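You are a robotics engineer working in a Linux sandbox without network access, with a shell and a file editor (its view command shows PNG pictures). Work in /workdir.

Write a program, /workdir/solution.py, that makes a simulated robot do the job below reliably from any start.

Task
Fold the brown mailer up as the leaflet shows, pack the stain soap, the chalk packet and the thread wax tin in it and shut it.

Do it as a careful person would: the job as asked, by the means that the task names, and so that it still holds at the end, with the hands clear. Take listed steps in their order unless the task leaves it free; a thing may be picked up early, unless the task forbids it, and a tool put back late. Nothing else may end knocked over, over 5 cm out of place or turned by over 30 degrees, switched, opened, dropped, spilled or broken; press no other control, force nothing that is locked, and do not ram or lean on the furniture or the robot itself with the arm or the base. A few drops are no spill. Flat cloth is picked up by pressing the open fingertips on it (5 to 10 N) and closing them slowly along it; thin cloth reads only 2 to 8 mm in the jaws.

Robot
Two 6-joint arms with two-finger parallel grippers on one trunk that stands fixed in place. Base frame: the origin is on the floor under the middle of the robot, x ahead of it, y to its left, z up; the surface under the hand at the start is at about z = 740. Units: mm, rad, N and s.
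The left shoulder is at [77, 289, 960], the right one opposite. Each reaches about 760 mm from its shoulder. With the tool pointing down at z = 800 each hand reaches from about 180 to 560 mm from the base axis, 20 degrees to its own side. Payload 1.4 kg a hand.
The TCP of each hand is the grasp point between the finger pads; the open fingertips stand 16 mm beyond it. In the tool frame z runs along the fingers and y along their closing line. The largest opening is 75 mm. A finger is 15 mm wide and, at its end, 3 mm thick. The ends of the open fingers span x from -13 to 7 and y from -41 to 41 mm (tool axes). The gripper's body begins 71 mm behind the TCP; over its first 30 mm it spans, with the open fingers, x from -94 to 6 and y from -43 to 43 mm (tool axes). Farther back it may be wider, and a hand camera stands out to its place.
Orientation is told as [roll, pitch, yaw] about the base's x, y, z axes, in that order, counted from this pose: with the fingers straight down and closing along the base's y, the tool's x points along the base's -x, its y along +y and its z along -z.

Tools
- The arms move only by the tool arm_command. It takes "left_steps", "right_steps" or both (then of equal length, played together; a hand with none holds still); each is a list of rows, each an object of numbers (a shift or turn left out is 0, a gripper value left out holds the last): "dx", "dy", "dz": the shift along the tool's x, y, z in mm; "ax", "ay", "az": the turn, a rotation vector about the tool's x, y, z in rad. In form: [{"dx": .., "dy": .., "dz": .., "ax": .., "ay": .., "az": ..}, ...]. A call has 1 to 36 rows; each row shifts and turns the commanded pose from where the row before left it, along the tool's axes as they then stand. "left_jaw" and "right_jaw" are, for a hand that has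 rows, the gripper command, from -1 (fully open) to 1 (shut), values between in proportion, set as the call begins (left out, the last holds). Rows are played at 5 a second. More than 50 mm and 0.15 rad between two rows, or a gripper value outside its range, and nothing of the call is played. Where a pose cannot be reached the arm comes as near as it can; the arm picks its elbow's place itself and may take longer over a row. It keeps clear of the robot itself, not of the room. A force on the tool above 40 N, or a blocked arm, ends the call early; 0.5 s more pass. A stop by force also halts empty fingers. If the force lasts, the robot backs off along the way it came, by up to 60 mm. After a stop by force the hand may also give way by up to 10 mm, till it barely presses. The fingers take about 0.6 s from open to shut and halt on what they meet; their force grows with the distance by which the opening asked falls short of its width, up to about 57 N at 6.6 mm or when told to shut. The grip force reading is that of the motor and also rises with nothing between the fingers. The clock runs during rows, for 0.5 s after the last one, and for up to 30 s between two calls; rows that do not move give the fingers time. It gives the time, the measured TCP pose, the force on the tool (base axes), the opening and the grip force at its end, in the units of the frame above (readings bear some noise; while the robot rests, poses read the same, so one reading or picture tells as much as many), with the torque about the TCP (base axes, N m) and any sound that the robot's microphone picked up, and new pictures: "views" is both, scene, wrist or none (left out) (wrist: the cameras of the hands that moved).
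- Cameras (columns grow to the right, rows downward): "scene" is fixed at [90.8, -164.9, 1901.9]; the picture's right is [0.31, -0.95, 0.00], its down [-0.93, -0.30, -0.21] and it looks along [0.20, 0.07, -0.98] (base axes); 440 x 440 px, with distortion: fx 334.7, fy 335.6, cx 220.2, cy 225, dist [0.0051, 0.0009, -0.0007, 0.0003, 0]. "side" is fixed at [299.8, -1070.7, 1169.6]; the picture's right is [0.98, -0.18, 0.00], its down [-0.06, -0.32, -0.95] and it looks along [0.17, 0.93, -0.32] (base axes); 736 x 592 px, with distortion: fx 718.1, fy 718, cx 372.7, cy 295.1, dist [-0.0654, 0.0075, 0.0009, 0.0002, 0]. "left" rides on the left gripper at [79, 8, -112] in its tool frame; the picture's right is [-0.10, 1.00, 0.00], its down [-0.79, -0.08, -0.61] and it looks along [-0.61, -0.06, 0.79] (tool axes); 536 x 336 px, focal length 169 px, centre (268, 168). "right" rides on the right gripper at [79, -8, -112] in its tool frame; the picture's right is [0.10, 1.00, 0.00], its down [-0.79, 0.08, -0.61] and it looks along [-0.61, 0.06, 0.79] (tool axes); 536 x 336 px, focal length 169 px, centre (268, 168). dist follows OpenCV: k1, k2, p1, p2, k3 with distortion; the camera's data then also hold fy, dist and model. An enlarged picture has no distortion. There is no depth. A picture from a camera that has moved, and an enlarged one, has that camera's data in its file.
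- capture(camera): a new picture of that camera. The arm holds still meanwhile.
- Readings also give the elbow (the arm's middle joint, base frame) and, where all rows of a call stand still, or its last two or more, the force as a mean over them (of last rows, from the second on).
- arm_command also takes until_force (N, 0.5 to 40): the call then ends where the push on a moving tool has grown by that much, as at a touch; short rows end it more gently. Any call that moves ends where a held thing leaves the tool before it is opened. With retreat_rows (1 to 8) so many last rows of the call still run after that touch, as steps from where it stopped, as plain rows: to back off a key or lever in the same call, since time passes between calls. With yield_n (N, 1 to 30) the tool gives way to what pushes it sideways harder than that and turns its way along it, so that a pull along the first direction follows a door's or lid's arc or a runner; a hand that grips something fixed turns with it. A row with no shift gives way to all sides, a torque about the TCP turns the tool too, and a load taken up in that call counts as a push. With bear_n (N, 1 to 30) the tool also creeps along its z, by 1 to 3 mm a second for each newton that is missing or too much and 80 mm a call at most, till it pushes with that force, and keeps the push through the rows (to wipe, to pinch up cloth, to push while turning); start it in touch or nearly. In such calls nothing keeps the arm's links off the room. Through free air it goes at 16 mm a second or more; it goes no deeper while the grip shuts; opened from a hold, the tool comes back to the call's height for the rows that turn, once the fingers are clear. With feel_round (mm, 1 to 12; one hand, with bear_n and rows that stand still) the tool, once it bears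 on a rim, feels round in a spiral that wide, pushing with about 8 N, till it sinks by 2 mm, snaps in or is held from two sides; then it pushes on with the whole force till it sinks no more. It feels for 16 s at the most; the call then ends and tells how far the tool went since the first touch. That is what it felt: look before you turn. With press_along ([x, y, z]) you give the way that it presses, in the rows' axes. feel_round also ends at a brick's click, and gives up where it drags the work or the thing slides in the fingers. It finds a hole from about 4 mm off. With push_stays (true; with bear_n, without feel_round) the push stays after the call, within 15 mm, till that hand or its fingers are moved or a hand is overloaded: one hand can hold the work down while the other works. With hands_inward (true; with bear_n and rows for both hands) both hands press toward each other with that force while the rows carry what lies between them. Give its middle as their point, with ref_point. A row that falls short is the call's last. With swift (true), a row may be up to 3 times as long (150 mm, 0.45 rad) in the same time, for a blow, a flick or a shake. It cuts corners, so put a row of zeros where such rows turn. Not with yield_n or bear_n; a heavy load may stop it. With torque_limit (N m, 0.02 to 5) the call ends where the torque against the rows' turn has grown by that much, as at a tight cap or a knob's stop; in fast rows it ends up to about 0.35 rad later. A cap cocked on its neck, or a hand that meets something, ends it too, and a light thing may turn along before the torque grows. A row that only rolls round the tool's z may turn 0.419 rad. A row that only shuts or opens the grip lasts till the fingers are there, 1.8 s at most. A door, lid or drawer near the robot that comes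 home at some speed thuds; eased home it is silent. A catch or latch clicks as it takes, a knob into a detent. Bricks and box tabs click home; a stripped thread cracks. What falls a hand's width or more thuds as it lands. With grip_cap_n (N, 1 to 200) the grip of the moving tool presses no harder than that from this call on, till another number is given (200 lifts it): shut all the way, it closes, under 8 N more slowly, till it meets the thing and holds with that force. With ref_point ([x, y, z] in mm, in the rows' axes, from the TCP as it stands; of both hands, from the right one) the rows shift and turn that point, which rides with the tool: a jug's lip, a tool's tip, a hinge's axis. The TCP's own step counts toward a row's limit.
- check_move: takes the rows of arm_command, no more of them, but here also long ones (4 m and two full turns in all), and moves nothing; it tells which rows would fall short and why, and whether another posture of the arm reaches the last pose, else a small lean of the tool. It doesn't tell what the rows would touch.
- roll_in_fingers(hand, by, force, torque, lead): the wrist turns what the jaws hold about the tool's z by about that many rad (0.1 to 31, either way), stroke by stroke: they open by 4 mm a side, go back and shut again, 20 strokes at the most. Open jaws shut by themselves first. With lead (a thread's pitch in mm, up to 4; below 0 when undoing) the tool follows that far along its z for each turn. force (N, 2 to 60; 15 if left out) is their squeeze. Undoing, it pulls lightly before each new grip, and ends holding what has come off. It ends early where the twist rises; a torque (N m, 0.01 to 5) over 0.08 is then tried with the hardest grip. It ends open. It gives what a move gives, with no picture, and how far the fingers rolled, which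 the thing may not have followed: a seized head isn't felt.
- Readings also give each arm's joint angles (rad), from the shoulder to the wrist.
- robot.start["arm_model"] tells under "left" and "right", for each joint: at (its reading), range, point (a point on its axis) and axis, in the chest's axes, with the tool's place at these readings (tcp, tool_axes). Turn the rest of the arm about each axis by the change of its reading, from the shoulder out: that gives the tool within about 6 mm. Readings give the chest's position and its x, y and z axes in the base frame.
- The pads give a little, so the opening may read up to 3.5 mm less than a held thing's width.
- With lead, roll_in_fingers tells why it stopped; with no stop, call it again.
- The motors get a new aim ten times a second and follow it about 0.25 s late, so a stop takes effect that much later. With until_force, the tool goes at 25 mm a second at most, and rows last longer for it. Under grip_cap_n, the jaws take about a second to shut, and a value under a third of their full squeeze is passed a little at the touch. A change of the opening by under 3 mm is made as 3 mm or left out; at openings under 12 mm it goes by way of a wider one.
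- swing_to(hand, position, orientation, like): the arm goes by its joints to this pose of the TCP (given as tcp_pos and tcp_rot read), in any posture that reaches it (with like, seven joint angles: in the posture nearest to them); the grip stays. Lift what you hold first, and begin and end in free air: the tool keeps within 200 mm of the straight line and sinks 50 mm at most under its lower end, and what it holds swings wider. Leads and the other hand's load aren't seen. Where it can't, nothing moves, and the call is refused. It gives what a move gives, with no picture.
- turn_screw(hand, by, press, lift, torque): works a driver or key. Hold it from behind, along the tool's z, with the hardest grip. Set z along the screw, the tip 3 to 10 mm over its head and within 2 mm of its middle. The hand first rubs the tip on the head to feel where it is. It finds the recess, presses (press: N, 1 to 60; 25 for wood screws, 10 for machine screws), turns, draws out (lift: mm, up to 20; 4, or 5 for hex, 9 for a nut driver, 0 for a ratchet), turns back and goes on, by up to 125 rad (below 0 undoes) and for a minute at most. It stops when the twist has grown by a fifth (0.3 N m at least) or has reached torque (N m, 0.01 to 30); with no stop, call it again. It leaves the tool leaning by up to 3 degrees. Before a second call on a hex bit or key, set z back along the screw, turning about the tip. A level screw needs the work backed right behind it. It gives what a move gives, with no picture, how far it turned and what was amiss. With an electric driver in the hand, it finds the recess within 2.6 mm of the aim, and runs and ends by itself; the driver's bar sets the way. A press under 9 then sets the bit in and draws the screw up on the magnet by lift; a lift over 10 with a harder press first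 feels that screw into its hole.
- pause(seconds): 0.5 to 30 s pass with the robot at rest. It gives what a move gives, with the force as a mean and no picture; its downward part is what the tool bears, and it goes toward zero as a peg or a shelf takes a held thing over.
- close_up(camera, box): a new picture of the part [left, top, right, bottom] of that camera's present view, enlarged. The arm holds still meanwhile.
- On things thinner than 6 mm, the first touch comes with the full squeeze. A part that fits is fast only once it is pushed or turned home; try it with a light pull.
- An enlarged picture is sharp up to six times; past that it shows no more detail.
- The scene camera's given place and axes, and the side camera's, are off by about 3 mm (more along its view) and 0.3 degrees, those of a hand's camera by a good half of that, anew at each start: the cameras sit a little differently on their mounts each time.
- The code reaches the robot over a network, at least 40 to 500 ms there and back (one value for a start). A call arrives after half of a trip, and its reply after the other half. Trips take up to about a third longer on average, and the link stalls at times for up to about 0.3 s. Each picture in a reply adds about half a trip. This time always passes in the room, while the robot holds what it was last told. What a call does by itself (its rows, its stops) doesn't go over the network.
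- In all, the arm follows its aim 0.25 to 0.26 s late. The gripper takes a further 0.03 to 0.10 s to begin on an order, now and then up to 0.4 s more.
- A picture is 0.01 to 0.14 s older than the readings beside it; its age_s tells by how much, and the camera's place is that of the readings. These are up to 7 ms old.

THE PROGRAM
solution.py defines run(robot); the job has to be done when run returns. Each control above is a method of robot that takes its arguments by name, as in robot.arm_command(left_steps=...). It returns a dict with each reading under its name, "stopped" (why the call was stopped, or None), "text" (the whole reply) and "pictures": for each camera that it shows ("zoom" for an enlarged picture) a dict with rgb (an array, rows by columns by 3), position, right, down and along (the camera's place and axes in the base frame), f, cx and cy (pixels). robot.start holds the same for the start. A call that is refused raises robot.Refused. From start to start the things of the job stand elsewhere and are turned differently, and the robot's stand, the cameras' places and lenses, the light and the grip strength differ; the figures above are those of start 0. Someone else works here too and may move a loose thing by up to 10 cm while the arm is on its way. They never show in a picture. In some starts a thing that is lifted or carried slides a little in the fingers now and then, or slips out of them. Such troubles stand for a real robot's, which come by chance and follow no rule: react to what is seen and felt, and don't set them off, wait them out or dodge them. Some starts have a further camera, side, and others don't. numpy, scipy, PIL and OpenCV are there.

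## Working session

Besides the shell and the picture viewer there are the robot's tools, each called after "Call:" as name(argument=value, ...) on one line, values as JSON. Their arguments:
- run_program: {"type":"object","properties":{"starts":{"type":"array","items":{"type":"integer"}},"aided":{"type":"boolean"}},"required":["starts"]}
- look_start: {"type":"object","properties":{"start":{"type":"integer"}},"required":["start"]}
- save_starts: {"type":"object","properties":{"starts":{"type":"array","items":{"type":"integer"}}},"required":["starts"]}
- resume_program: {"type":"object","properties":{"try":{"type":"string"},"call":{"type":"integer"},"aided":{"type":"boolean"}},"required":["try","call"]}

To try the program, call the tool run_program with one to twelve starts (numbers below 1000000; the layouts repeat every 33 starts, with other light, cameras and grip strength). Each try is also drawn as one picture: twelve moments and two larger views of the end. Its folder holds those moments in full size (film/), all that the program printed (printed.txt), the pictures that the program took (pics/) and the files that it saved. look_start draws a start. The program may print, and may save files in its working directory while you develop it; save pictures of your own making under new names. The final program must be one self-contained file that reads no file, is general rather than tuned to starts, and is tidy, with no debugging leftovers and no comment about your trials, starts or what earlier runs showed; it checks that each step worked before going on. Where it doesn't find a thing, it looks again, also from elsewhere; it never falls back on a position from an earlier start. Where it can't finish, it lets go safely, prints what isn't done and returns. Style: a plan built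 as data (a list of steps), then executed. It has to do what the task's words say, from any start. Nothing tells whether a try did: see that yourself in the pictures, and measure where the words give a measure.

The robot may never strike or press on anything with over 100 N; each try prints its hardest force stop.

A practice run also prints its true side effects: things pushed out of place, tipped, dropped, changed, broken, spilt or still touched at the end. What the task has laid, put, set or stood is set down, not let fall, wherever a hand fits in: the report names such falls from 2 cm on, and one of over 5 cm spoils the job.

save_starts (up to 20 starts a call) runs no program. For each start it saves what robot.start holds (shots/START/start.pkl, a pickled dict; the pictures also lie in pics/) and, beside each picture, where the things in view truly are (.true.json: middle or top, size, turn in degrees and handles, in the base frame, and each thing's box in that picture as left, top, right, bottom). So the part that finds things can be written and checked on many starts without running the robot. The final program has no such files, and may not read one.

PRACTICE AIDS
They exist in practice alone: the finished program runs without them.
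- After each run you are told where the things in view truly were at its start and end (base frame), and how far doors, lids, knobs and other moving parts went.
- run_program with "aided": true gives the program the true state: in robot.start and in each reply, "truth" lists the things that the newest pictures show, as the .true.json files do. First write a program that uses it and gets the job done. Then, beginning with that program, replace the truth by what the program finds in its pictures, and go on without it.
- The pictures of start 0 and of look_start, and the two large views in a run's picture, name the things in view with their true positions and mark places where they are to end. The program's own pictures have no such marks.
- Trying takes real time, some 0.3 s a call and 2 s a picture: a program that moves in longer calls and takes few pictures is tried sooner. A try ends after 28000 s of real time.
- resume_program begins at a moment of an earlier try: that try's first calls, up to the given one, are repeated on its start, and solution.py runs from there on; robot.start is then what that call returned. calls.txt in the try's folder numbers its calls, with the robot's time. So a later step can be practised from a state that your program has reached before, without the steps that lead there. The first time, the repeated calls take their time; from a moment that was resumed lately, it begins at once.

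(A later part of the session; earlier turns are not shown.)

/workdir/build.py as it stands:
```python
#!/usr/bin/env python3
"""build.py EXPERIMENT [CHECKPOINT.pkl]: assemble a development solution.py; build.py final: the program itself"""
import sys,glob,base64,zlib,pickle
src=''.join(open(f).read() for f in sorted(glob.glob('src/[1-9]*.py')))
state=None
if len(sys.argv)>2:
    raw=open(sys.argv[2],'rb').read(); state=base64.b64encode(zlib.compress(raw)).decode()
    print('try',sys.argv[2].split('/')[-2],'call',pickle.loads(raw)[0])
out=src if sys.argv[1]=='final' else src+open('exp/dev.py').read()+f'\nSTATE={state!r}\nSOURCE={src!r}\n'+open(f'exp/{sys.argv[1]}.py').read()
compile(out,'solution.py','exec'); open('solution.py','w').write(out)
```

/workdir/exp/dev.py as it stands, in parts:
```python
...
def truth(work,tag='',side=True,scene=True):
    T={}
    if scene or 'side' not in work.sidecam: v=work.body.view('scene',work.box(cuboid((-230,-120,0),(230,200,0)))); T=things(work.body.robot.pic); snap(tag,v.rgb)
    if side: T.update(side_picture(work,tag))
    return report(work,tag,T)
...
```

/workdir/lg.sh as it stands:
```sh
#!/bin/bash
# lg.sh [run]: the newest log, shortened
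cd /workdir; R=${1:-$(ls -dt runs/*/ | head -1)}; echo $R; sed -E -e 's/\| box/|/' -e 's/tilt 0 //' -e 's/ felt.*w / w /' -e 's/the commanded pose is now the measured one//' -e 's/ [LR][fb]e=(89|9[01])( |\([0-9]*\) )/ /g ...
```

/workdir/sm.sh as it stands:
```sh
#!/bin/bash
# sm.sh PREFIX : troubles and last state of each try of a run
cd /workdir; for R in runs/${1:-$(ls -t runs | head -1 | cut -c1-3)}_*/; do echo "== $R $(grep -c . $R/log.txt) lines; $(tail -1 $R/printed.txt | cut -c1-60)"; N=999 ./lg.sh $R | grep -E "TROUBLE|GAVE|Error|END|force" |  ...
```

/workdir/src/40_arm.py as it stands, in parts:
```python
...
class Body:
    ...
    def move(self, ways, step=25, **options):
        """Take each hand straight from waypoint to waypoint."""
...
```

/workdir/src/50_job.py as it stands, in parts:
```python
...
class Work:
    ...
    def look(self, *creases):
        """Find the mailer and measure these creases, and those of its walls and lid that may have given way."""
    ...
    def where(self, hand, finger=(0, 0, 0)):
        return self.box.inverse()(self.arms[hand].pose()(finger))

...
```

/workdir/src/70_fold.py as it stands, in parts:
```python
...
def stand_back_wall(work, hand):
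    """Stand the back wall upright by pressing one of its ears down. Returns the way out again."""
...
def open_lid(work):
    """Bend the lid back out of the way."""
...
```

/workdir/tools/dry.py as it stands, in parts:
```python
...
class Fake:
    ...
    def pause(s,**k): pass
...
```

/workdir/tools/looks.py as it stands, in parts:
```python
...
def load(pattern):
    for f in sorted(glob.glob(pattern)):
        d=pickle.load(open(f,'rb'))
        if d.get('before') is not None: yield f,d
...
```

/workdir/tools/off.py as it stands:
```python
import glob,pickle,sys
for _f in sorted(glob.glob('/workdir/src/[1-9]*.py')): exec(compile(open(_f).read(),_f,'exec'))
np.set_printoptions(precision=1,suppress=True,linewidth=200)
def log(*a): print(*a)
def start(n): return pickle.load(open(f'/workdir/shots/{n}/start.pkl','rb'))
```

```bash
cd /workdir && cat exp/dev.py; cat tools/dry.py tools/ck.py; ls runs | tail -15; ./sm.sh 100
```

```text
# ---- development harness
import pickle, base64, zlib, traceback, time as _time
np.set_printoptions(precision=1, suppress=True, linewidth=220)
_SNAP=[0]; TAG=['']
def log(*a):
    open('log.txt','a').write(' '.join(f'{x:.1f}' if isinstance(x,(float,np.floating)) else str(x) for x in a)+'\n')
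class Counted:
    def __init__(s,robot,n=0): s._r=robot; s.n=n; s.start=robot.start; s.Refused=robot.Refused; s.last=robot.start; s.pic=robot.start; s.T={}
    def __getattr__(s,name):
        f=getattr(s._r,name)
        def g(**kw):
            r=f(**kw); s.n+=1; s.last=r
            if 'time' in r: s.lastmove=r
            if r.get('pictures'): s.pic=r; s.T.update(things(r))
            extra=[f'{k}: {v}' for k,v in r.items() if not any(w in k for w in ('stops so far','tcp','force','torque','grip_','joint','elbow','chest','time','text','stopped','truth','pictures','taken'))]
            if r.get('stopped'): extra.append(r['stopped'])
            if extra and name!='check_move': log('   note',s.n,extra)
            return r
        return g
SHORT=lambda n:n.replace("brown mailer ","").replace('left ','L').replace('right ','R').replace(' wall','').replace('wall ','').replace('lid wing','wing').replace('front ear','fe').replace('back ear','be').replace(' flap','')
ORDER='floor front back Lfe Rfe Lbe Rbe Louter Ltop Linner Router Rtop Rinner lid Lwing Rwing tuck'.split()
LONG={SHORT(n):n for n in PANELS}
def angles_of(T):
    A={SHORT(n):t['now'] for n,t in T.items() if 'now' in t}
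    m=T.get('brown mailer')
    if m: A['floor']=m['tilt']
    if m and m['tilt']<3:
        P={SHORT(n):t for n,t in T.items()}; frame=on_table(*m['centre'][:2],m['yaw'])
        for wall,k in (('back',1),('front',-1)):
            for e,sx in (('L',-1),('R',1)):
                n=e+wall[0]+'e'
                if wall not in A and n in P:
                    c=frame.inverse()(P[n]['centre']); G=np.arange(0,170,2.)
                    A[wall]=G[np.argmin([np.linalg.norm((panel_poses(Pose(),{wall:g,LONG[n]:A[n]})[LONG[n]]((sx*128.7,k*96.6,1.5))-c)[1:]) for g in G])]
    return A
def snap(tag,rgb):
    cv2.imwrite(f's{_SNAP[0]:03d}_{tag.replace(" ","_")}.jpg',rgb[:,:,::-1]); _SNAP[0]+=1
def report(work,tag,T):
    A=angles_of(T); m=T.get('brown mailer'); out=''
    if m:
        out='box %.0f %.0f %.0f tilt %d'%(*m['centre'][:2],m['yaw'],m['tilt'])
        if work.box: out+=' err %.1f %.1f %.1f'%(*((work.box*work.panel('floor')).p[:2]-m['centre'][:2]),wrap(work.box.yaw-m['yaw']))
    items=[]
    for it in ITEMS:
        if it.name in T and work.box and np.abs(work.box.inverse()(T[it.name]['centre'])[:2]).max()<130:
            t=T[it.name]; fr=on_table(*m['centre'][:2],m['yaw']) if m else work.box
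            items.append('%s(%.0f %.0f %.0f y%.0f t%d)'%(it.name.split()[-1],*fr.inverse()(t['centre']),wrap(t['yaw']-fr.yaw),t['tilt']))
    log(f'[{work.body.robot.n}] {tag}:',' '.join(f'{k}={A[k]:.0f}'+(f'({work.shape[LONG[k]]:.0f})' if abs(A[k]-work.shape[LONG[k]])>3.5 else '') for k in ORDER if k in A and (abs(A[k])>1.5 or work.shape[LONG[k]])),'|',out,*items)
    return A
def things(r): return {t['name']:t for t in r.get('truth',[])}
def side_picture(work,tag,point=None,size=460):
    b=work.body
    if 'side' not in work.sidecam: return {}
    v=View(work.sidecam['side']);m=work.box((0,20,70)) if point is None else point;u=v.project(m);k=size/2*v.focal[0]/v.pose.inverse()(m)[2]
    H,W=v.rgb.shape[:2];k=min(k,H/1.6-1);u=np.clip(u,[k,k*.8],[W-k,H-k*.8])
    r=b.robot.close_up(camera='side',box=[int(u[0]-k),int(u[1]-k*.8),int(u[0]+k),int(u[1]+k*.8)])
    snap(tag,r['pictures']['zoom']['rgb']); return things(r)
def truth(work,tag='',side=True,scene=True):
    T={}
    if scene or 'side' not in work.sidecam: v=work.body.view('scene',work.box(cuboid((-230,-120,0),(230,200,0)))); T=things(work.body.robot.pic); snap(tag,v.rgb)
    if side: T.update(side_picture(work,tag))
    return report(work,tag,T)
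def keep(work,tag,views,T,before=None):
    pickle.dump(dict(tag=tag,views=[dict(png=cv2.imencode('.png',v.rgb)[1],focal=v.focal,centre=v.centre,dist=v.dist,p=v.pose.p,r=v.pose.r) for v in views],before=before,box=work.box and (work.box.p,work.box.yaw),shape=dict(work.shape),truth=T,angles={LONG[k]:v for k,v in angles_of(T).items()}),open(f'look_{work.body.robot.n:04d}.pkl','wb'))
def where(work,*hands,tag=''):
    for h in hands:
        a=work.arms[h];p=a.pose()
        log('   ',tag,h[0],'tip',work.box.inverse()(p.p),'miss',work.box.r.T@(p.p-a.goal.p),'read',-work.box.r.T@a.force,'felt','w',a.width)
_look=Work.look
def strip(views,h=330): return np.hstack([cv2.resize(v.rgb,(v.rgb.shape[1]*h//v.rgb.shape[0],h),interpolation=cv2.INTER_AREA) for v in views])
def look(self,*loose,**k):
    r=self.body.robot; r.T={}; before=(self.box.p,self.box.yaw,dict(self.shape),loose); self.views=[]
    try: return _look(self,*loose,**k)
    finally:
        if self.views:
            T=r.T; snap(TAG[0],strip(self.views))
            if SIDE and self.shape['front']: T.update(side_picture(self,TAG[0]))
            keep(self,TAG[0],self.views,T,before); A=report(self,TAG[0],T)
            if FEED: self.shape.update({LONG[k]:v for k,v in A.items() if LONG[k] in loose})
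Work.look=look
FEED=False
_find=find_item
def find_item(view,item,*a,**k):
    p=_find(view,item,*a,**k); r=WORK[0].body.robot; t=things(r.pic).get(item.name); cam=list(r.pic['pictures'])[0]
    log(f'    [{r.n}] {cam} {item.name}:',None if p is None else '%.0f %.0f %.0f'%(*p.p[:2],p.yaw),'' if not t else 'true %.0f %.0f %.0f y%.0f t%d'%(*t['centre'],t['yaw'],t['tilt']))
    if cam in HANDS: keep(WORK[0],'wrist '+item.name,[view],things(r.pic))
    return p
WORK=[None]
def enc(o):
    if isinstance(o,Item): return ('@item',o.name)
    if isinstance(o,Counted): return None
    if isinstance(o,list) and o and isinstance(o[0],View): return []
    if isinstance(o,TableMap): return ('@obj','TableMap',dict(cell=o.cell,low=o.low))
    if isinstance(o,(Work,Body,Arm,Pose,View,Table)): return ('@obj',type(o).__name__,enc(o.__dict__))
    if isinstance(o,dict): return {enc(k):enc(v) for k,v in o.items()}
    if isinstance(o,(list,tuple)): return type(o)(enc(v) for v in o)
    if isinstance(o,np.ndarray) and o.ndim==3 and o.size>1e5: return ('@zeros',o.shape,str(o.dtype))
    if isinstance(o,np.ndarray) and o.size>5e4: return ('@half',np.minimum(o,255).astype(np.uint8))
    return o
def dec(o):
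    if isinstance(o,tuple) and o and isinstance(o[0],str) and o[0][:1]=='@':
        if o[0]=='@obj': c=globals()[o[1]];x=c.__new__(c);x.__dict__.update(dec(o[2]));return x
        if o[0]=='@zeros': return np.zeros(o[1],o[2])
        if o[0]=='@half': return o[1].astype(float)
        if o[0]=='@item': return next(i for i in ITEMS if i.name==o[1])
    if isinstance(o,dict): return {dec(k):dec(v) for k,v in o.items()}
    if isinstance(o,(list,tuple)): return type(o)(dec(v) for v in o)
    return o
def checkpoint(work,name,nxt):
    pickle.dump((work.body.robot.n,nxt,enc(work)),open(f'ck_{name}.pkl','wb'))
def short_name(entry): return entry[1].__name__+''.join('_'+(a.name.split()[-1] if isinstance(a,Item) else a[0] if isinstance(a,str) else str(len(a))) for a in entry[2])
def steps(work,first,last=None,retry=True):
    names=[short_name(e) for e in PLAN]
    a=names.index(first) if first else 0; b=names.index(last)+1 if last else len(PLAN)
    for i in range(a,b):
        TAG[0]=names[i]; checkpoint(work,names[i],names[i])
        if retry:
            if not attempt(work,PLAN[i]): log('GAVE UP at',names[i]); return False
        else: PLAN[i][1](work,*PLAN[i][2])
    checkpoint(work,names[b] if b<len(PLAN) else 'end',names[b] if b<len(PLAN) else None)
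    log('END calls',work.body.robot.n); return True
_let_go=Work.let_go
def let_go(self):
    log(f'[{self.body.robot.n}] TROUBLE in',TAG[0],':',traceback.format_exc().strip().split('\n')[-1],'@',[f'{f.name}:{f.lineno}' for f in traceback.extract_tb(sys.exc_info()[2])][1:])
    if self.box: where(self,*HANDS); truth(self,'trouble')
    if STOP is True or STOP and TAG[0].startswith(STOP): raise SystemExit
    _let_go(self)
Work.let_go=let_go
import sys
SIDE=False; STOP=False
def run(robot):
    nxt=None
    if STATE:
        n,nxt,e=pickle.loads(zlib.decompress(base64.b64decode(STATE))); work=dec(e); work.body.robot=Counted(robot,n); work.arms=work.body.arms
        work.body.__dict__.setdefault('clicks',0); work.__dict__.setdefault('curled',set()); work.__dict__.setdefault('laden',set()); work.__dict__.setdefault('latched',{h for h in HANDS if work.shape[h+' outer']>80})
    else:
        work=Work(Counted(robot)); work.sidecam={k:v for k,v in robot.start['pictures'].items() if k=='side'}
    WORK[0]=work
    try: experiment(work,nxt)
    except SystemExit: pass
    except Exception:
        log(traceback.format_exc())
        if work.box: where(work,*HANDS); truth(work,'crash')
TRACE=None
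_play=Body.play
def play(self,commands,*a,**k):
    _play(self,commands,*a,**k)
    w=WORK[0]; f=sys._getframe(1)
    while f.f_code.co_name in ('play','drive','move','follow','travel','grip'): f=f.f_back
    if TRACE and w.box and sys._getframe(1).f_code.co_name!='play':
        mode=TRACE(f.f_code.co_name,f.f_lineno,self.robot.n)
        if mode: where(w,*commands,tag=f'{self.robot.n} {f.f_code.co_name}:{f.f_lineno}')
        if mode and mode>1: truth(w,f'{f.f_code.co_name}{f.f_lineno}',side=mode>2,scene=mode!=3)
        if mode==5:
            for h in commands: snap('wrist',self.view(h).rgb)
Body.play=play
def line(text,nth=0):
    return [i+1 for i,l in enumerate(SOURCE.split('\n')) if text in l][nth]
"""dry(work, action, *args): run an action on a make-believe robot that goes where it is aimed; tells the least joint slack and clipped pushes"""
import sys; sys.path.insert(0,'/workdir/tools')
from ck import *
import copy
class Fake:
    class Refused(Exception): pass
    def pause(s,**k): pass
def dry(work,action,*args,verbose=False,width=None):
    body=work.body; body.robot=Fake(); body.clicks=0; notes={}
    def drive(plans,jaws=None,**k):
        f=sys._getframe(1)
        while f.f_code.co_name in ('drive','move','follow','travel','grip'): f=f.f_back
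        for h,plan in plans.items():
            a=body.arms[h]
            for q,a.goal,a.push in plan:
                sl=np.degrees(np.minimum(q-a.low,a.high-q)); key=(f.f_code.co_name,f.f_lineno,h[0])
                load=(np.abs(a.torques(q,a.push))/a.STIFFNESS+a.drag(q)).max()
                old=notes.get(key,(999,0,0,0))
                notes[key]=(min(old[0],sl.min()),old[1] if old[0]<sl.min() else sl.argmin(),max(old[2],load),max(old[3],np.linalg.norm(a.push[:3])))
                a.aim=a.q=a.sent=q
        play({},jaws)
    def play(commands,jaws=None,*a,**k):
        for h,o in (jaws or {}).items(): body.arms[h].width=max(o,width or 3)
        body.clicks+=1
    body.drive=drive; body.play=play; work.look=lambda *a:None; work.catch_=work.catch
    work.catch=lambda *a,**k: work.catch_(*a,**k) or True
    err=None
    try: action(work,*args)
    except Failed as e:
        import traceback; err=f'{e} @{[f.lineno for f in traceback.extract_tb(e.__traceback__)][1:3]}'
    del work.catch
    if verbose:
        for k,v in notes.items(): print('  ',k,'slack %.0f (j%d) load %.3f push %.1f'%v)
    k=min(notes,key=lambda k:notes[k][0]) if notes else None
    return err or '%.0f(j%d %s:%d)'%(*notes[k][:2],k[2],k[1])
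import sys; sys.path.insert(0,'/workdir/tools')
import off; from off import *
_d=open('/workdir/exp/dev.py').read(); exec(_d[_d.index('def dec('):_d.index('def checkpoint')])
def ck(path):
    n,nxt,e=pickle.load(open(path,'rb')); w=dec(e); w.arms=w.body.arms; w.__dict__.setdefault('latched',set()); w.__dict__.setdefault('curled',set()); w.__dict__.setdefault('laden',set()); return w
def offset(w,h,way):
    a=w.arms[h]; q=a.solve(way.pose,a.zero,way.wrench); c=q+a.torques(q,way.wrench)/a.STIFFNESS+a.drag(q)*np.sign(a.torques(q,way.wrench))+a.BIAS
    t=a.nominal(q).twist_to(a.nominal(c)); tc=(a.nominal(c)*TIP.inverse()).p-(a.nominal(q)*TIP.inverse()).p
    return round(np.linalg.norm(tc),1),round(np.degrees(np.linalg.norm(t[3:])),1),np.degrees(c-q)
096_start5
097_start5
098_start5
099_start0
099_start13
099_start17
099_start2
099_start5
099_start9
100_start1
100_start10
100_start12
100_start4
100_start6
100_start8
== runs/100_start1/ 153 lines; Trouble at 'bend the lid out of the way': the back stands at
[59] TROUBLE in clear_table : the right hand has come to the end of its reach @ ['clear_table:1344', 'set_aside:1327', 'pick:1257', 'follow:835', 'move:829', 'drive:799',
[74] TROUBLE in clear_table : the right hand has come to the end of its reach @ ['clear_table:1344', 'set_aside:1327', 'pick:1257', 'follow:835', 'move:829', 'drive:799',
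[89] TROUBLE in clear_table : the right hand has come to the end of its reach @ ['clear_table:1344', 'set_aside:1327', 'pick:1257', 'follow:835', 'move:829', 'drive:799',
[104] TROUBLE in clear_table : the right hand has come to the end of its reach @ ['clear_table:1344', 'set_aside:1327', 'pick:1257', 'follow:835', 'move:829', 'drive:799'
[119] TROUBLE in clear_table : the right hand has come to the end of its reach @ ['clear_table:1344', 'set_aside:1327', 'pick:1257', 'follow:835', 'move:829', 'drive:799'
   note 171 ['stopped in row 6 (right hand): the force on the tool passed its limit at 40 N (the readings are from after the stop); ']
[171] TROUBLE in slide_blank : an arm was stopped in row 6 (right hand): the force on the tool passed its limit at 40 N (the readings are from after the stop) @ ['slide_b
[180] TROUBLE in slide_blank : the left hand has come to the end of its reach @ ['slide_blank:1182', 'slide_stroke:1171', 'move:829', 'drive:799', 'play:1992', 'play:785'
[279] TROUBLE in fold_front : the front stands at 62 degrees @ []
[296] TROUBLE in fold_front : the front stands at 62 degrees @ []
[313] TROUBLE in fold_front : the front stands at 62 degrees @ []
[330] TROUBLE in fold_front : the front stands at 63 degrees @ []
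[347] TROUBLE in fold_front : the front stands at 62 degrees @ []
[491] TROUBLE in fold_ears_l : the left front ear stands at 59 degrees @ []
[537] TROUBLE in open_lid : the back stands at 73 degrees @ []
[574] TROUBLE in open_lid : the back stands at 74 degrees @ []
[596] TROUBLE in open_lid : the back stands at 74 degrees @ []
[617] TROUBLE in open_lid : the back stands at 76 degrees @ []
[653] TROUBLE in open_lid : the back stands at 73 degrees @ []
[675] TROUBLE in open_lid : the back stands at 70 degrees @ []
GAVE UP at open_lid
[677] trouble: front=66 back=72 Lfe=80 Rfe=80 Lbe=83 | 400 3 -84 err 1.6 -0.3 0.5
== runs/100_start10/ 46 lines; Trouble at 'slide the blank within reach': the right hand ha
[71] TROUBLE in slide_blank : the right hand has come to the end of its reach @ ['slide_blank:1182', 'slide_stroke:1170', 'move:829', 'drive:799', 'play:1992', 'play:785'
[79] TROUBLE in slide_blank : the right hand has come to the end of its reach @ ['slide_blank:1182', 'slide_stroke:1170', 'move:829', 'drive:799', 'play:1992', 'play:785'
[87] TROUBLE in slide_blank : the right hand has come to the end of its reach @ ['slide_blank:1182', 'slide_stroke:1170', 'move:829', 'drive:799', 'play:1992', 'play:785'
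[95] TROUBLE in slide_blank : the right hand has come to the end of its reach @ ['slide_blank:1182', 'slide_stroke:1170', 'move:829', 'drive:799', 'play:1992', 'play:785'
[103] TROUBLE in slide_blank : the right hand has come to the end of its reach @ ['slide_blank:1182', 'slide_stroke:1170', 'move:829', 'drive:799', 'play:1992', 'play:785
[111] TROUBLE in slide_blank : the right hand has come to the end of its reach @ ['slide_blank:1182', 'slide_stroke:1170', 'move:829', 'drive:799', 'play:1992', 'play:785
GAVE UP at slide_blank
[113] trouble:  | 356 -152 -81 err 1.6 -4.1 0.2
== runs/100_start12/ 56 lines; Trouble at 'slide the blank within reach': an arm was stoppe
[49] TROUBLE in clear_table : the stain soap is not between the fingers @ ['clear_table:1344', 'set_aside:1331', 'carry:1274', 'check_held:1268']
   note 92 ['stopped in row 5 (right hand): the force on the tool passed its limit at 40 N (the readings are from after the stop); ']
[92] TROUBLE in slide_blank : an arm was stopped in row 5 (right hand): the force on the tool passed its limit at 40 N (the readings are from after the stop) @ ['slide_bl
   note 101 ['stopped in row 6 (right hand): the force on the tool passed its limit at 40 N (the readings are from after the stop); ']
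[101] TROUBLE in slide_blank : an arm was stopped in row 6 (right hand): the force on the tool passed its limit at 40 N (the readings are from after the stop) @ ['slide_b
   note 110 ['stopped in row 6 (right hand): the force on the tool passed its limit at 40 N (the readings are from after the stop); ']
[110] TROUBLE in slide_blank : an arm was stopped in row 6 (right hand): the force on the tool passed its limit at 40 N (the readings are from after the stop) @ ['slide_b
   note 119 ['stopped in row 7 (right hand): the force on the tool passed its limit at 40 N (the readings are from after the stop); ']
[119] TROUBLE in slide_blank : an arm was stopped in row 7 (right hand): the force on the tool passed its limit at 40 N (the readings are from after the stop) @ ['slide_b
   note 128 ['stopped in row 6 (right hand): the force on the tool passed its limit at 40 N (the readings are from after the stop); ']
[128] TROUBLE in slide_blank : an arm was stopped in row 6 (right hand): the force on the tool passed its limit at 40 N (the readings are from after the stop) @ ['slide_b
   note 137 ['stopped in row 6 (right hand): the force on the tool passed its limit at 40 N (the readings are from after the stop); ']
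[137] TROUBLE in slide_blank : an arm was stopped in row 6 (right hand): the force on the tool passed its limit at 40 N (the readings are from after the stop) @ ['slide_b
GAVE UP at slide_blank
[139] trouble:  | 365 -49 -60 err -10.8 -8.6 -4.6
== runs/100_start4/ 43 lines; 
END calls 624
[624] shut_lid_r: front=90 back=92 Lwing=91 Rwing=90 | 384 1 -86 err 2.3 -0.9 -0.3
== runs/100_start6/ 62 lines; Trouble at 'bend the lid out of the way': the back stands at
[255] TROUBLE in fold_ears_l : the left front ear stands at 63 degrees @ []
[300] TROUBLE in open_lid : the back stands at 72 degrees @ []
[322] TROUBLE in open_lid : the back stands at 74 degrees @ []
[344] TROUBLE in open_lid : the back stands at 72 degrees @ []
[366] TROUBLE in open_lid : the back stands at 75 degrees @ []
[402] TROUBLE in open_lid : the back stands at 71 degrees @ []
[424] TROUBLE in open_lid : the back stands at 72 degrees @ []
GAVE UP at open_lid
[426] trouble: front=70 back=72 Lfe=82 Rfe=63 Lbe=84 | 408 1 -85 err -2.8 -1.1 0.2
== runs/100_start8/ 74 lines; Trouble at 'bend the lid out of the way': the back stands at
[241] TROUBLE in fold_ears_r : the right front ear stands at 63 degrees @ []
[337] TROUBLE in open_lid : the back stands at 73 degrees @ []
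[359] TROUBLE in open_lid : the back stands at 70 degrees @ []
[381] TROUBLE in open_lid : the back stands at 74 degrees @ []
[416] TROUBLE in open_lid : the back stands at 76 degrees @ []
END calls 751
[751] shut_lid_r: front=88 back=92 Lwing=90 Rwing=90(94) | 396 -14 -88 err -0.7 6.2 0.3
```

```bash
cd /workdir && NOITEM=1 N=200 W=170 ./lg.sh runs/100_start1 | sed -n '/calibrate_r_5/,$p' | grep -E "^\[" | cut -c1-150; for s in 4 6 8; do NOITEM=1 N=200 W=150 ./lg.sh runs/100_start$s | grep -E "^\[.*(crease|fold_front|fold_back|fold_ears|open_lid|roll)" | grep -v TROUBLE; echo; done
```

```text
[235] calibrate_r_5:  | 410 36 -33 err 1.9 -1.1 0.5
[252] crease_back: floor=56 front=1 back=56 Lbe=1 | 425 57 -32 tilt 56 err 2.6 -0.7 -0.1
[267] crease_front: front=58 back=50 Lfe=0 Rfe=0 | 405 31 -32 err 2.1 -1.1 0.1
[279] fold_front: front=60 back=50 Lfe=0 Rfe=0 Lbe=1 | 405 30 -32 err 2.2 -0.7 0.1
[279] TROUBLE in fold_front : <run_path>.Failed: the front stands at 62 degrees @ []
[281] trouble: front=60 back=50 Lfe=0 Rfe=0 Lbe=1 | 405 30 -32 err 2.2 -0.7 0.1
[284] fold_front: front=60 back=50 Lfe=0 Rfe=0 Lbe=1 | 405 30 -32 err 2.1 -0.8 0.2
[296] fold_front: front=61 back=49 Lfe=0 Rfe=0 Lbe=1 | 405 30 -32 err 2.1 -1.0 0.2
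[296] TROUBLE in fold_front : <run_path>.Failed: the front stands at 62 degrees @ []
[298] trouble: front=61 back=49 Lfe=0 Rfe=0 Lbe=1 | 405 30 -32 err 2.1 -1.0 0.2
[301] fold_front: front=61 back=49 Lfe=0 Rfe=0 Lbe=1 | 405 30 -32 err 2.2 -0.8 0.2
[313] fold_front: front=62 back=48 Lfe=0 Rfe=0 Lbe=1 | 405 30 -32 err 2.1 -1.0 0.2
[313] TROUBLE in fold_front : <run_path>.Failed: the front stands at 62 degrees @ []
[315] trouble: front=62 back=48 Lfe=0 Rfe=0 Lbe=1 | 405 30 -32 err 2.1 -1.0 0.2
[318] fold_front: front=62 back=48 Lfe=0 Rfe=0 Lbe=1 | 405 30 -32 err 2.1 -1.2 0.3
[330] fold_front: front=63 back=48 Lfe=0 Rfe=0 Lbe=1 | 405 29 -32 err 2.1 -0.5 0.3
[330] TROUBLE in fold_front : <run_path>.Failed: the front stands at 63 degrees @ []
[332] trouble: front=63 back=48 Lfe=0 Rfe=0 Lbe=1 | 405 29 -32 err 2.1 -0.5 0.3
[335] fold_front: front=63 back=48 Lfe=0 Rfe=0 Lbe=1 | 405 29 -32 err 2.2 -0.7 0.3
[347] fold_front: front=63 back=47 Lfe=0 Rfe=0 Lbe=1 | 405 29 -32 err 2.1 -0.8 0.4
[347] TROUBLE in fold_front : <run_path>.Failed: the front stands at 62 degrees @ []
[349] trouble: front=63 back=47 Lfe=0 Rfe=0 Lbe=1 | 405 29 -32 err 2.1 -0.8 0.4
[352] fold_front: front=63 back=47 Lfe=0 Rfe=0 Lbe=1 | 405 29 -32 err 2.3 -0.6 0.3
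[364] fold_front: front=76 back=47 Lfe=-1 Rfe=-1 Lbe=1 | 405 28 -32 err 2.1 -0.7 0.5
[377] fold_back: front=74 back=88 Lfe=-1 Rfe=-1 Lbe=-10 lid=7 | 406 28 -32 err 2.1 0.4 0.3
[391] fold_ears_r: front=72 back=84 Lfe=-1 Rfe=-1 Lbe=-10 | 388 2 -89 err 1.8 -0.5 0.1
[441] fold_ears_r: front=74 back=72 Lfe=-1 Rfe=81 Rbe=76 | 388 0 -89 err 1.9 0.2 -0.0
[491] fold_ears_l: front=70 back=72 Lfe=57 Rfe=80 Lbe=83 | 384 3 -88 err 1.8 -0.3 0.5
[491] TROUBLE in fold_ears_l : <run_path>.Failed: the left front ear stands at 59 degrees @ []
[493] trouble: front=70 back=72 Lfe=57 Rfe=80 Lbe=83 | 384 3 -88 err 1.8 -0.3 0.5
[496] fold_ears_l: front=70 back=72 Lfe=57 Rfe=80 Lbe=83 | 384 3 -88 err 1.7 -0.5 0.5
[519] fold_ears_l: front=70 back=72 Lfe=80 Rfe=80 Lbe=83 | 384 4 -88 err 2.0 -0.5 0.5
[537] open_lid: front=70 back=74 Lfe=80 Rfe=80 Lbe=83 | 398 0 -81 err 1.9 -0.8 -0.0
[537] TROUBLE in open_lid : <run_path>.Failed: the back stands at 73 degrees @ []
[539] trouble: front=70 back=74 Lfe=80 Rfe=80 Lbe=83 | 398 0 -81 err 1.9 -0.8 -0.0
[542] open_lid: front=70 back=74 Lfe=80(87) Rfe=80 Lbe=83 | 398 0 -81 err 1.9 -0.7 -0.0
[556] open_lid: front=68 back=76(72) Lfe=80 Rfe=80 Lbe=83 | 386 5 -89 err 1.7 -0.8 0.4
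[574] open_lid: front=68 back=74 Lfe=80 Rfe=80 Lbe=83 | 386 4 -89 err 1.8 0.2 0.5
[574] TROUBLE in open_lid : <run_path>.Failed: the back stands at 74 degrees @ []
[576] trouble: front=68 back=74 Lfe=80 Rfe=80 Lbe=83 | 386 4 -89 err 1.8 0.2 0.5
[579] open_lid: front=68 back=74 Lfe=80 Rfe=80 Lbe=83 | 386 4 -89 err 1.7 0.2 0.5
[596] open_lid: front=68 back=74 Lfe=80 Rfe=80 Lbe=83 | 402 -1 -83 err 1.8 -0.3 0.5
[596] TROUBLE in open_lid : <run_path>.Failed: the back stands at 74 degrees @ []
[598] trouble: front=68 back=74 Lfe=80 Rfe=80 Lbe=83 | 402 -1 -83 err 1.8 -0.3 0.5
[601] open_lid: front=68 back=74 Lfe=80 Rfe=80(76) Lbe=83 | 402 -1 -83 err 1.8 -0.4 0.5
[617] open_lid: front=68 back=76 Lfe=80 Rfe=80 Lbe=84 lid=-1 | 415 -4 -77 err 1.6 -0.2 0.1
[617] TROUBLE in open_lid : <run_path>.Failed: the back stands at 76 degrees @ []
[619] trouble: front=68 back=76 Lfe=80 Rfe=80 Lbe=84 lid=-1 | 415 -4 -77 err 1.6 -0.2 0.1
[622] open_lid: front=68 back=76 Lfe=80 Rfe=80(76) Lbe=84 lid=-1 | 415 -4 -77 err 1.6 -0.2 0.1
[636] open_lid: front=68 back=76 Lfe=80 Rfe=80 Lbe=83 | 390 6 -88 err 1.6 -0.0 -0.2
[653] open_lid: front=68 back=74 Lfe=80 Rfe=80 Lbe=83 | 399 3 -84 err 2.4 -0.2 0.5
[653] TROUBLE in open_lid : <run_path>.Failed: the back stands at 73 degrees @ []
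[655] trouble: front=68 back=74 Lfe=80 Rfe=80 Lbe=83 | 399 3 -84 err 2.4 -0.2 0.5
[658] open_lid: front=68 back=74 Lfe=80 Rfe=80 Lbe=83 | 399 3 -84 err 2.4 -0.3 0.5
[675] open_lid: front=66 back=72 Lfe=80 Rfe=80 Lbe=83 | 400 3 -84 err 1.6 -0.3 0.5
[675] TROUBLE in open_lid : <run_path>.Failed: the back stands at 70 degrees @ []
[677] trouble: front=66 back=72 Lfe=80 Rfe=80 Lbe=83 | 400 3 -84 err 1.6 -0.3 0.5
[126] crease_back: floor=56 back=56 Lbe=1 | 433 -3 -27 tilt 56 err 2.9 -2.8 -0.2
[141] crease_front: floor=0 front=58 back=50 Lfe=0 Rfe=-0 | 420 -28 -27 err 1.4 -1.3 0.1
[153] fold_front: floor=0 front=82 back=50 Lfe=-1 Rfe=-1 Lbe=1 | 420 -28 -27 err 1.5 -1.8 0.1
[166] fold_back: floor=0 front=79 back=86(90) Lfe=-1 Rfe=-1 Lbe=-8 lid=7(2) | 420 -28 -26 err 2.1 -2.1 -0.8
[180] fold_ears_r: floor=0 front=76 Rfe=-1 | 381 3 -89 err 2.0 -2.3 -0.1
[230] fold_ears_r: floor=0 front=76 back=70 Lfe=-1 Rfe=79 Rbe=78 | 380 1 -89 err 2.2 -1.9 -0.7
[280] fold_ears_l: front=76 back=74 Lfe=78 Rfe=79 Lbe=82 Rbe=78 | 378 3 -89 err 2.3 -1.4 0.2
[298] open_lid: front=76 back=78 Lfe=78 Rfe=78 Lbe=80 | 399 -4 -78 err 3.0 -1.2 -0.1
[312] roll_side_r: front=76 back=78 Lfe=78 Rfe=78 Lbe=80 | 383 2 -89 err 2.6 -1.9 -0.4
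[369] roll_side_r: front=90 back=90 Lfe=78 Lbe=82 | 382 -2 -87 err 2.3 -2.3 -1.0
[421] roll_side_l: front=90 | 389 1 -87 err 1.6 -1.6 -0.0

[100] crease_back: floor=56 front=1(-2) back=56 Lbe=0 | 442 8 -32 tilt 56 err -2.4 -0.9 0.2
[115] crease_front: floor=0 front=58 back=50 Lfe=0 Rfe=-0 | 425 -15 -31 err -2.6 -0.8 -0.5
[127] fold_front: floor=0 front=82 back=50 Lfe=-1 Rfe=-1 | 425 -15 -31 err -2.7 -1.3 -0.4
[140] fold_back: floor=0 front=82 back=85(93) Lfe=-1 Lbe=-8 lid=3(-7) | 425 -15 -31 err -1.8 -1.5 -0.3
[154] fold_ears_r: floor=0 front=78 Lfe=-1 Rfe=-1 | 399 3 -90 err -2.2 -1.4 0.2
[205] fold_ears_r: floor=0 front=76(68) back=66 Lfe=-1 Rfe=63(68) Rbe=79 | 397 0 -90 err -1.9 -0.5 -0.5
[255] fold_ears_l: floor=0 front=70 back=66 Lfe=61 Rfe=63 Lbe=84 Rbe=79 | 395 3 -89 err -2.9 -0.8 -0.4
[260] fold_ears_l: floor=0 front=70 back=66 Lfe=61 Rfe=63 Lbe=84 Rbe=79 | 395 3 -89 err -2.9 -0.8 -0.4
[283] fold_ears_l: floor=0 front=70 back=66 Lfe=82 Rfe=63 Lbe=84 Rbe=79 | 395 4 -89 err -2.7 -0.6 -0.4
[300] open_lid: floor=0 front=70 back=70 Lfe=82 Rfe=63 Lbe=84 Rbe=79 | 395 4 -89 err -2.5 -0.8 -0.3
[305] open_lid: floor=0 front=70 back=70 Lfe=82 Rfe=63 Lbe=84 Rbe=79 | 395 4 -89 err -2.4 -0.7 -0.3
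[322] open_lid: floor=0 front=70 back=76 Lfe=82 Rfe=63 Lbe=84 | 405 0 -85 err -2.7 -1.2 0.2
[327] open_lid: floor=0 front=70 back=76 Lfe=82 Rfe=63 Lbe=84 | 405 0 -85 err -2.6 -1.3 0.2
[344] open_lid: floor=0 front=70 back=72 Lfe=82 Rfe=63 Lbe=84 | 405 0 -85 err -2.5 -1.2 0.3
[349] open_lid: floor=0 front=70 back=72 Lfe=82 Rfe=63 Lbe=84 | 405 0 -85 err -2.5 -1.3 0.3
[366] open_lid: floor=0 front=70 back=76 Lfe=82 Rfe=63 Lbe=84 | 417 -4 -79 err -2.3 -1.2 0.3
[371] open_lid: floor=0 front=70 back=76 Lfe=82 Rfe=63 Lbe=84 | 417 -4 -79 err -2.2 -1.1 0.3
[385] open_lid: floor=0 front=72 back=76 Lfe=82(95) Rfe=63 Lbe=84 | 401 3 -88 err -2.5 -0.6 -0.3
[402] open_lid: floor=0 front=72 back=72 Lfe=82 Rfe=63 Lbe=84 | 407 1 -85 err -2.0 -1.2 0.2
[407] open_lid: floor=0 front=72 back=72(68) Lfe=82 Rfe=63 Lbe=84 | 407 1 -85 err -1.8 -1.2 0.2
[424] open_lid: front=70 back=72 Lfe=82 Rfe=63 Lbe=84 | 408 1 -85 err -2.8 -1.1 0.2

[137] crease_back: floor=57 front=1 back=57 Lbe=0 | 433 -3 -30 tilt 57 err -0.9 8.7 -0.1
[152] crease_front: front=58 back=51 Lbe=0 | 418 -23 -30 err 0.2 8.0 0.4
[164] fold_front: front=84 back=51 | 418 -24 -30 err -0.2 7.9 0.5
[177] fold_back: front=82 back=86 Lfe=-1 Rfe=-1 Lbe=-8 lid=6 | 419 -24 -29 err -1.5 7.7 -0.2
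[191] fold_ears_r: front=86 Lfe=-1 Rfe=-1 | 398 -10 -89 err -0.8 8.5 -0.5
[241] fold_ears_r: front=74 back=70 Lfe=-1 Rfe=60 Rbe=78 | 397 -12 -90 err -1.0 8.2 -0.1
[246] fold_ears_r: front=74 back=70 Lfe=-1 Rfe=60(64) Rbe=78 | 397 -12 -90 err -0.8 8.1 -0.1
[269] fold_ears_r: front=74 back=70 Lfe=-1 Rfe=82 Rbe=78 | 397 -13 -90 err -0.9 8.2 -0.1
[319] fold_ears_l: front=76 back=72 Lfe=79 Rfe=82(86) Lbe=80 Rbe=78(83) | 396 -11 -90 err -0.7 8.1 0.3
[337] open_lid: front=80 back=74 Lfe=78 Rfe=82 Lbe=79(75) | 406 -15 -84 err -0.5 7.9 -0.4
[342] open_lid: front=80 back=74 Lfe=78 Rfe=82 Lbe=79(75) | 406 -15 -84 err -0.4 7.9 -0.4
[359] open_lid: front=80 back=70 Lfe=78 Rfe=82 Lbe=80 | 406 -15 -84 err -0.3 7.8 -0.4
[364] open_lid: front=80 back=70 Lfe=78 Rfe=82 Lbe=80 | 406 -15 -84 err -0.3 7.8 -0.4
[381] open_lid: front=77 back=74 Lfe=78 Rfe=82 Lbe=80 | 417 -18 -79 err -0.1 7.6 0.2
[386] open_lid: front=77 back=74 Lfe=78 Rfe=82 Lbe=80 | 417 -18 -79 err -0.1 7.5 0.2
[400] open_lid: front=76 back=74 Lfe=78 Rfe=82 Lbe=80 Rbe=78 | 399 -7 -89 err -0.5 8.3 0.0
[416] open_lid: front=76 back=76 Lfe=78 Rfe=82 Lbe=78(74) | 416 -12 -81 err -0.7 8.2 -0.5
[421] open_lid: front=76 back=76 Lfe=78 Rfe=82(86) Lbe=78(74) | 416 -12 -81 err -0.7 8.2 -0.5
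[435] roll_side_r: front=72 back=76 Lfe=78 Rfe=82(86) Lbe=78(74) Rbe=78 | 399 -5 -89 err -0.3 7.8 -0.1
[491] roll_side_r: front=88 back=90 Lfe=78 | 404 -18 -86 err -1.4 7.8 -0.3
[542] roll_side_l: front=90 | 401 -12 -90 err -1.3 7.9 0.2
```

```bash
cd /workdir && python3 - <<'E'
import pickle,glob
for s in range(20):
    try:
        d=pickle.load(open(f'shots/{s}/start.pkl','rb')); print(s,'side' in d['pictures'],end='; ')
    except Exception as e: print(s,e)
E
cat > exp/t1.py <<'E'
def experiment(work,nxt):
    global TRACE,STOP
    STOP=True
    body=work.body
    truth(work,'before')
    way=stand_back_wall(work,'left'); where(work,'left',tag='pressed'); truth(work,'pressed')
    body.move(way); truth(work,'released'); work.look()
    way=stand_back_wall(work,'left'); body.robot.pause(seconds=30); where(work,'left',tag='pressed'); truth(work,'pressed30')
    body.move(way); truth(work,'released'); work.look()
    TRACE=lambda f,l,n: 4 if f=='open_lid' else 0
    open_lid(work); TRACE=None; work.look()
E
python3 build.py t1 runs/100_start6/ck_open_lid.pkl; ls runs/100_start1/*.jpg | head -80 | tr '\n' ' '
```

```text
0 True; 1 True; 2 True; 3 True; 4 True; 5 True; 6 True; 7 True; 8 True; 9 True; 10 True; 11 True; 12 True; 13 True; 14 True; 15 True; 16 True; 17 True; 18 True; 19 True; try 100_start6 call 283
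runs/100_start1/s000_calibrate_l_7.jpg runs/100_start1/s001_calibrate_r_7.jpg runs/100_start1/s002_trouble.jpg runs/100_start1/s003_trouble.jpg runs/100_start1/s004_clear_table.jpg runs/100_start1/s005_trouble.jpg runs/100_start1/s006_trouble.jpg runs/100_start1/s007_clear_table.jpg runs/100_start1/s008_trouble.jpg runs/100_start1/s009_trouble.jpg runs/100_start1/s010_clear_table.jpg runs/100_start1/s011_trouble.jpg runs/100_start1/s012_trouble.jpg runs/100_start1/s013_clear_table.jpg runs/100_start1/s014_trouble.jpg runs/100_start1/s015_trouble.jpg runs/100_start1/s016_clear_table.jpg runs/100_start1/s017_clear_table.jpg runs/100_start1/s018_slide_blank.jpg runs/100_start1/s019_trouble.jpg runs/100_start1/s020_trouble.jpg runs/100_start1/s021_slide_blank.jpg runs/100_start1/s022_trouble.jpg runs/100_start1/s023_trouble.jpg runs/100_start1/s024_slide_blank.jpg runs/100_start1/s025_slide_blank.jpg runs/100_start1/s026_slide_blank.jpg runs/100_start1/s027_slide_blank.jpg runs/100_start1/s028_slide_blank.jpg runs/100_start1/s029_slide_blank.jpg runs/100_start1/s030_calibrate_l_5.jpg runs/100_start1/s031_calibrate_r_5.jpg runs/100_start1/s032_crease_back.jpg runs/100_start1/s033_crease_front.jpg runs/100_start1/s034_fold_front.jpg runs/100_start1/s035_trouble.jpg runs/100_start1/s036_trouble.jpg runs/100_start1/s037_fold_front.jpg runs/100_start1/s038_fold_front.jpg runs/100_start1/s039_trouble.jpg runs/100_start1/s040_trouble.jpg runs/100_start1/s041_fold_front.jpg runs/100_start1/s042_fold_front.jpg runs/100_start1/s043_trouble.jpg runs/100_start1/s044_trouble.jpg runs/100_start1/s045_fold_front.jpg runs/100_start1/s046_fold_front.jpg runs/100_start1/s047_trouble.jpg runs/100_start1/s048_trouble.jpg runs/100_start1/s049_fold_front.jpg runs/100_start1/s050_fold_front.jpg runs/100_start1/s051_trouble.jpg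 runs/100_start1/s052_trouble.jpg runs/100_start1/s053_fold_front.jpg runs/100_start1/s054_fold_front.jpg runs/100_start1/s055_fold_back.jpg runs/100_start1/s056_fold_ears_r.jpg runs/100_start1/s057_fold_ears_r.jpg runs/100_start1/s058_fold_ears_l.jpg runs/100_start1/s059_trouble.jpg runs/100_start1/s060_trouble.jpg runs/100_start1/s061_fold_ears_l.jpg runs/100_start1/s062_fold_ears_l.jpg runs/100_start1/s063_open_lid.jpg runs/100_start1/s064_trouble.jpg runs/100_start1/s065_trouble.jpg runs/100_start1/s066_open_lid.jpg runs/100_start1/s067_open_lid.jpg runs/100_start1/s068_open_lid.jpg runs/100_start1/s069_trouble.jpg runs/100_start1/s070_trouble.jpg runs/100_start1/s071_open_lid.jpg runs/100_start1/s072_open_lid.jpg runs/100_start1/s073_trouble.jpg runs/100_start1/s074_trouble.jpg runs/100_start1/s075_open_lid.jpg runs/100_start1/s076_open_lid.jpg runs/100_start1/s077_trouble.jpg runs/100_start1/s078_trouble.jpg runs/100_start1/s079_open_lid.jpg 
```

Call:
resume_program(try="100_start6", call=283, aided=true)

```text
start 6: the program ran to its end; ended at 754 s after 62 calls; force stops 0; side effects: none; picture: runs/101_start6/film.png
truly, at the start (base frame, mm): brown mailer middle [452.0, -28.0, 741.0], turned -61.0 degrees; stain soap middle [403.0, 330.0, 749.0], turned 48.0 degrees; brown mailer inside top [455.0, -26.0, 743.0], turned -61.0 degrees; chalk packet middle [502.0, 390.0, 748.0], turned 120.0 degrees; thread wax tin middle [458.0, -347.0, 748.0], turned -39.0 degrees; brown mailer left inner wall middle [348.0, 158.0, 741.0], turned to 0.0 degrees (shut 90.0, open 0.0); brown mailer front wall middle [368.0, -75.0, 741.0], turned to 0.0 degrees (shut 90.0, open 0.0); brown mailer left wall top middle [366.0, 125.0, 741.0],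 turned to 0.0 degrees (shut 90.0, open 0.0); brown mailer left outer wall middle [384.0, 92.0, 741.0], turned to 0.0 degrees (shut 90.0, open 0.0); brown mailer left back ear middle [472.0, 129.0, 741.0], turned to 0.0 degrees (shut 90.0, open 0.0); brown mailer left front ear middle [307.0, 37.0, 741.0], turned to -0.0 degrees (shut 90.0, open 0.0); brown mailer right front ear middle [432.0, -186.0, 741.0], turned to -0.0 degrees (shut 90.0, open 0.0); brown mailer left lid wing middle [561.0, 168.0, 741.0], turned to 0.0 degrees (shut 90.0, open 0.0); brown mailer right outer wall middle [519.0, -149.0, 741.0], turned to 0.0 degrees (shut 90.0, open 0.0); brown mailer right wall top middle [538.0, -182.0, 741.0], turned to 0.0 degrees (shut 90.0, open 0.0); brown mailer back wall middle [536.0, 19.0, 741.0], turned to -0.0 degrees (shut 90.0, open 0.0)
truly, at the end (base frame, mm): brown mailer middle [408.0, -1.0, 741.0], turned -84.0 degrees; stain soap middle [408.0, 472.0, 749.0], turned 26.0 degrees; brown mailer inside top [412.0, 0.0, 743.0], turned -84.0 degrees; chalk packet middle [502.0, 390.0, 748.0], turned 120.0 degrees; thread wax tin middle [458.0, -347.0, 748.0], turned -39.0 degrees; brown mailer left lid wing middle [494.0, 127.0, 865.0], turned to 0.2 degrees (shut 90.0, open 0.0); brown mailer right front ear middle [370.0, -118.0, 781.0], turned to 63.3 degrees (shut 90.0, open 0.0); brown mailer left front ear middle [350.0, 97.0, 782.0], turned to 82.1 degrees (shut 90.0, open 0.0); brown mailer left inner wall middle [386.0, 211.0, 742.0], turned to -0.0 degrees (shut 90.0, open 0.0); brown mailer left wall top middle [389.0, 174.0, 742.0], turned to 0.9 degrees (shut 90.0, open 0.0); brown mailer right lid wing middle [518.0, -108.0, 865.0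], turned to 0.3 degrees (shut 90.0, open 0.0); brown mailer right inner wall middle [430.0, -213.0, 742.0], turned to 0.1 degrees (shut 90.0, open 0.0); brown mailer left back ear middle [441.0, 106.0, 781.0], turned to 84.1 degrees (shut 90.0, open 0.0); brown mailer left outer wall middle [393.0, 136.0, 742.0], turned to 0.1 degrees (shut 90.0, open 0.0); brown mailer right wall top middle [426.0, -176.0, 742.0], turned to 0.9 degrees (shut 90.0, open 0.0); brown mailer right outer wall middle [422.0, -138.0, 741.0], turned to -0.0 degrees (shut 90.0, open 0.0)
truly, parts that move: brown mailer left inner wall turns from 90 (shut) to 0 (open) degrees: 0 at the start, 0 to 0 on the way, -0 at the end; brown mailer front wall turns from 90 (shut) to 0 (open) degrees: 0 at the start, -2.6 to 137.8 on the way, 70 at the end; brown mailer left wall top turns from 90 (shut) to 0 (open) degrees: 0 at the start, 0 to 1.1 on the way, 0.9 at the end; brown mailer left outer wall turns from 90 (shut) to 0 (open) degrees: 0 at the start, -0.1 to 2.3 on the way, 0.1 at the end; brown mailer left back ear turns from 90 (shut) to 0 (open) degrees: 0 at the start, -8.1 to 161.5 on the way, 84.1 at the end; brown mailer left front ear turns from 90 (shut) to 0 (open) degrees: -0 at the start, -5.8 to 152.5 on the way, 82.1 at the end; brown mailer right front ear turns from 90 (shut) to 0 (open) degrees: -0 at the start, -5.8 to 148.7 on the way, 63.3 at the end; brown mailer left lid wing turns from 90 (shut) to 0 (open) degrees: 0 at the start, 0 to 0.3 on the way, 0.2 at the end
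```

```bash
cd /workdir && NOITEM=1 ./lg.sh; ls runs/101_start6/*.jpg | tr '\n' ' '
```

```text
runs/101_start6/
[285] before: floor=0 front=70 back=66 Lfe=82 Rfe=63 Lbe=84 Rbe=79 | 395 4 -89 err -2.7 -0.6 -0.4
    pressed l tip [-104.6   16.3   59.4] miss [ 0.  -3.4 -0.9] read [-0.9 -3.3 -8.1] w 0.0
[292] pressed: floor=0 front=70 back=92(68) Lfe=82 Lbe=85 Rbe=79 lid=2 | 395 4 -89 err -2.7 -0.6 -0.4
[295] released: floor=0 front=70 back=86(68) Lfe=82 Lbe=84 lid=2 | 395 4 -89 err -2.7 -0.6 -0.4
[299] : floor=0 front=70 back=86 Lfe=82 Rfe=63 Lbe=84 | 395 4 -89 err -2.6 -0.9 -0.4
    pressed l tip [-101.5   20.8   63. ] miss [3.5 1.1 2.7] read [  0.7  -1.6 -13.5] w 0.0
[306] pressed30: floor=0 front=70 back=92(86) Lfe=82 Lbe=85 Rbe=79 lid=2 | 395 4 -89 err -2.6 -0.9 -0.4
[309] released: floor=0 front=70 back=86 Lfe=82 Lbe=84 lid=2 | 395 4 -89 err -2.6 -0.9 -0.4
[313] : floor=0 front=72(68) back=86 Lfe=82 Rfe=63 Lbe=84 | 395 4 -89 err -2.4 -1.0 -0.5
    318 open_lid:1557 r tip [ 38.8   7.7 179. ] miss [-1.2 -4.7  0.7] read [-2.6  1.4  0.5] w 0.0
[320] open_lid1557: floor=0 front=70 back=92 Lfe=82 Lbe=86 lid=2 | 395 4 -89 err -2.4 -1.0 -0.5
    321 open_lid:1558 r tip [ 37.5  39.5 182.7] miss [-2.5 -2.9  3.3] read [-2.7  4.   0.4] w 0.0
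[323] open_lid1558: floor=0 front=70 back=92 Lfe=82 Lbe=86 lid=2 | 395 4 -89 err -2.4 -1.0 -0.5
    324 open_lid:1558 r tip [ 39.9  70.1 183.1] miss [-0.1  0.4  3.3] read [-1.8  5.3  0.7] w 0.0
[326] open_lid1558: floor=0 front=70 back=86(90) Lfe=82 Lbe=84 lid=-1(3) | 408 -1 -84 err -15.4 4.0 -5.5
    327 open_lid:1558 r tip [ 42.1  94.4 180.9] miss [2.1 5.9 3.9] read [-2.7  4.6  0.2] w 0.0
[329] open_lid1558: floor=0 front=70 back=84(90) Lfe=82 Lbe=84 lid=-1(3) | 408 -1 -84 err -15.4 4.0 -5.5
    330 open_lid:1558 r tip [ 40.9 106.  168.8] miss [ 0.9 -0.6 -2.1] read [-2.3  5.7  1.3] w 0.0
[332] open_lid1558: floor=0 front=70 back=79(90) Lfe=82 Lbe=84 Rbe=79 lid=-1(3) | 408 -1 -84 err -15.4 4.0 -5.5
    333 open_lid:1558 r tip [ 40.8 120.9 158.3] miss [ 0.8 -2.5 -3.5] read [-1.8  5.5  1.2] w 0.0
[335] open_lid1558: floor=0 front=70 back=74(90) Lfe=82 Lbe=84 Rbe=79 lid=-1(3) | 408 -1 -84 err -15.4 4.0 -5.5
    336 open_lid:1559 r tip [168.6 -25.  176.2] miss [-1.4  5.   6.2] read [ 1.7 -3.3 -0.1] w 0.0
[338] open_lid1559: floor=0 front=70 back=74(90) Lfe=82 Rfe=63 Lbe=84 Rbe=79 | 408 -1 -84 err -15.4 4.0 -5.5
    339 open_lid:1560 l tip [-193.   -11.6  132.3] miss [-3.   8.4  2.3] read [-0.6 -2.7  0.7] w 0.0
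[341] open_lid1560: floor=0 front=70 back=74(90) Lfe=82 Rfe=63 Lbe=84 Rbe=79 | 408 -1 -84 err -15.4 4.0 -5.5
[345] : front=70 back=74 Lfe=82 Rfe=63 Lbe=84 | 408 -1 -84 err -2.6 -0.7 -0.2
runs/101_start6/s000_before.jpg runs/101_start6/s001_before.jpg runs/101_start6/s002_pressed.jpg runs/101_start6/s003_pressed.jpg runs/101_start6/s004_released.jpg runs/101_start6/s005_released.jpg runs/101_start6/s006_.jpg runs/101_start6/s007_pressed30.jpg runs/101_start6/s008_pressed30.jpg runs/101_start6/s009_released.jpg runs/101_start6/s010_released.jpg runs/101_start6/s011_.jpg runs/101_start6/s012_open_lid1557.jpg runs/101_start6/s013_open_lid1557.jpg runs/101_start6/s014_open_lid1558.jpg runs/101_start6/s015_open_lid1558.jpg runs/101_start6/s016_open_lid1558.jpg runs/101_start6/s017_open_lid1558.jpg runs/101_start6/s018_open_lid1558.jpg runs/101_start6/s019_open_lid1558.jpg runs/101_start6/s020_open_lid1558.jpg runs/101_start6/s021_open_lid1558.jpg runs/101_start6/s022_open_lid1558.jpg runs/101_start6/s023_open_lid1558.jpg runs/101_start6/s024_open_lid1559.jpg runs/101_start6/s025_open_lid1559.jpg runs/101_start6/s026_open_lid1560.jpg runs/101_start6/s027_open_lid1560.jpg runs/101_start6/s028_.jpg 
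```

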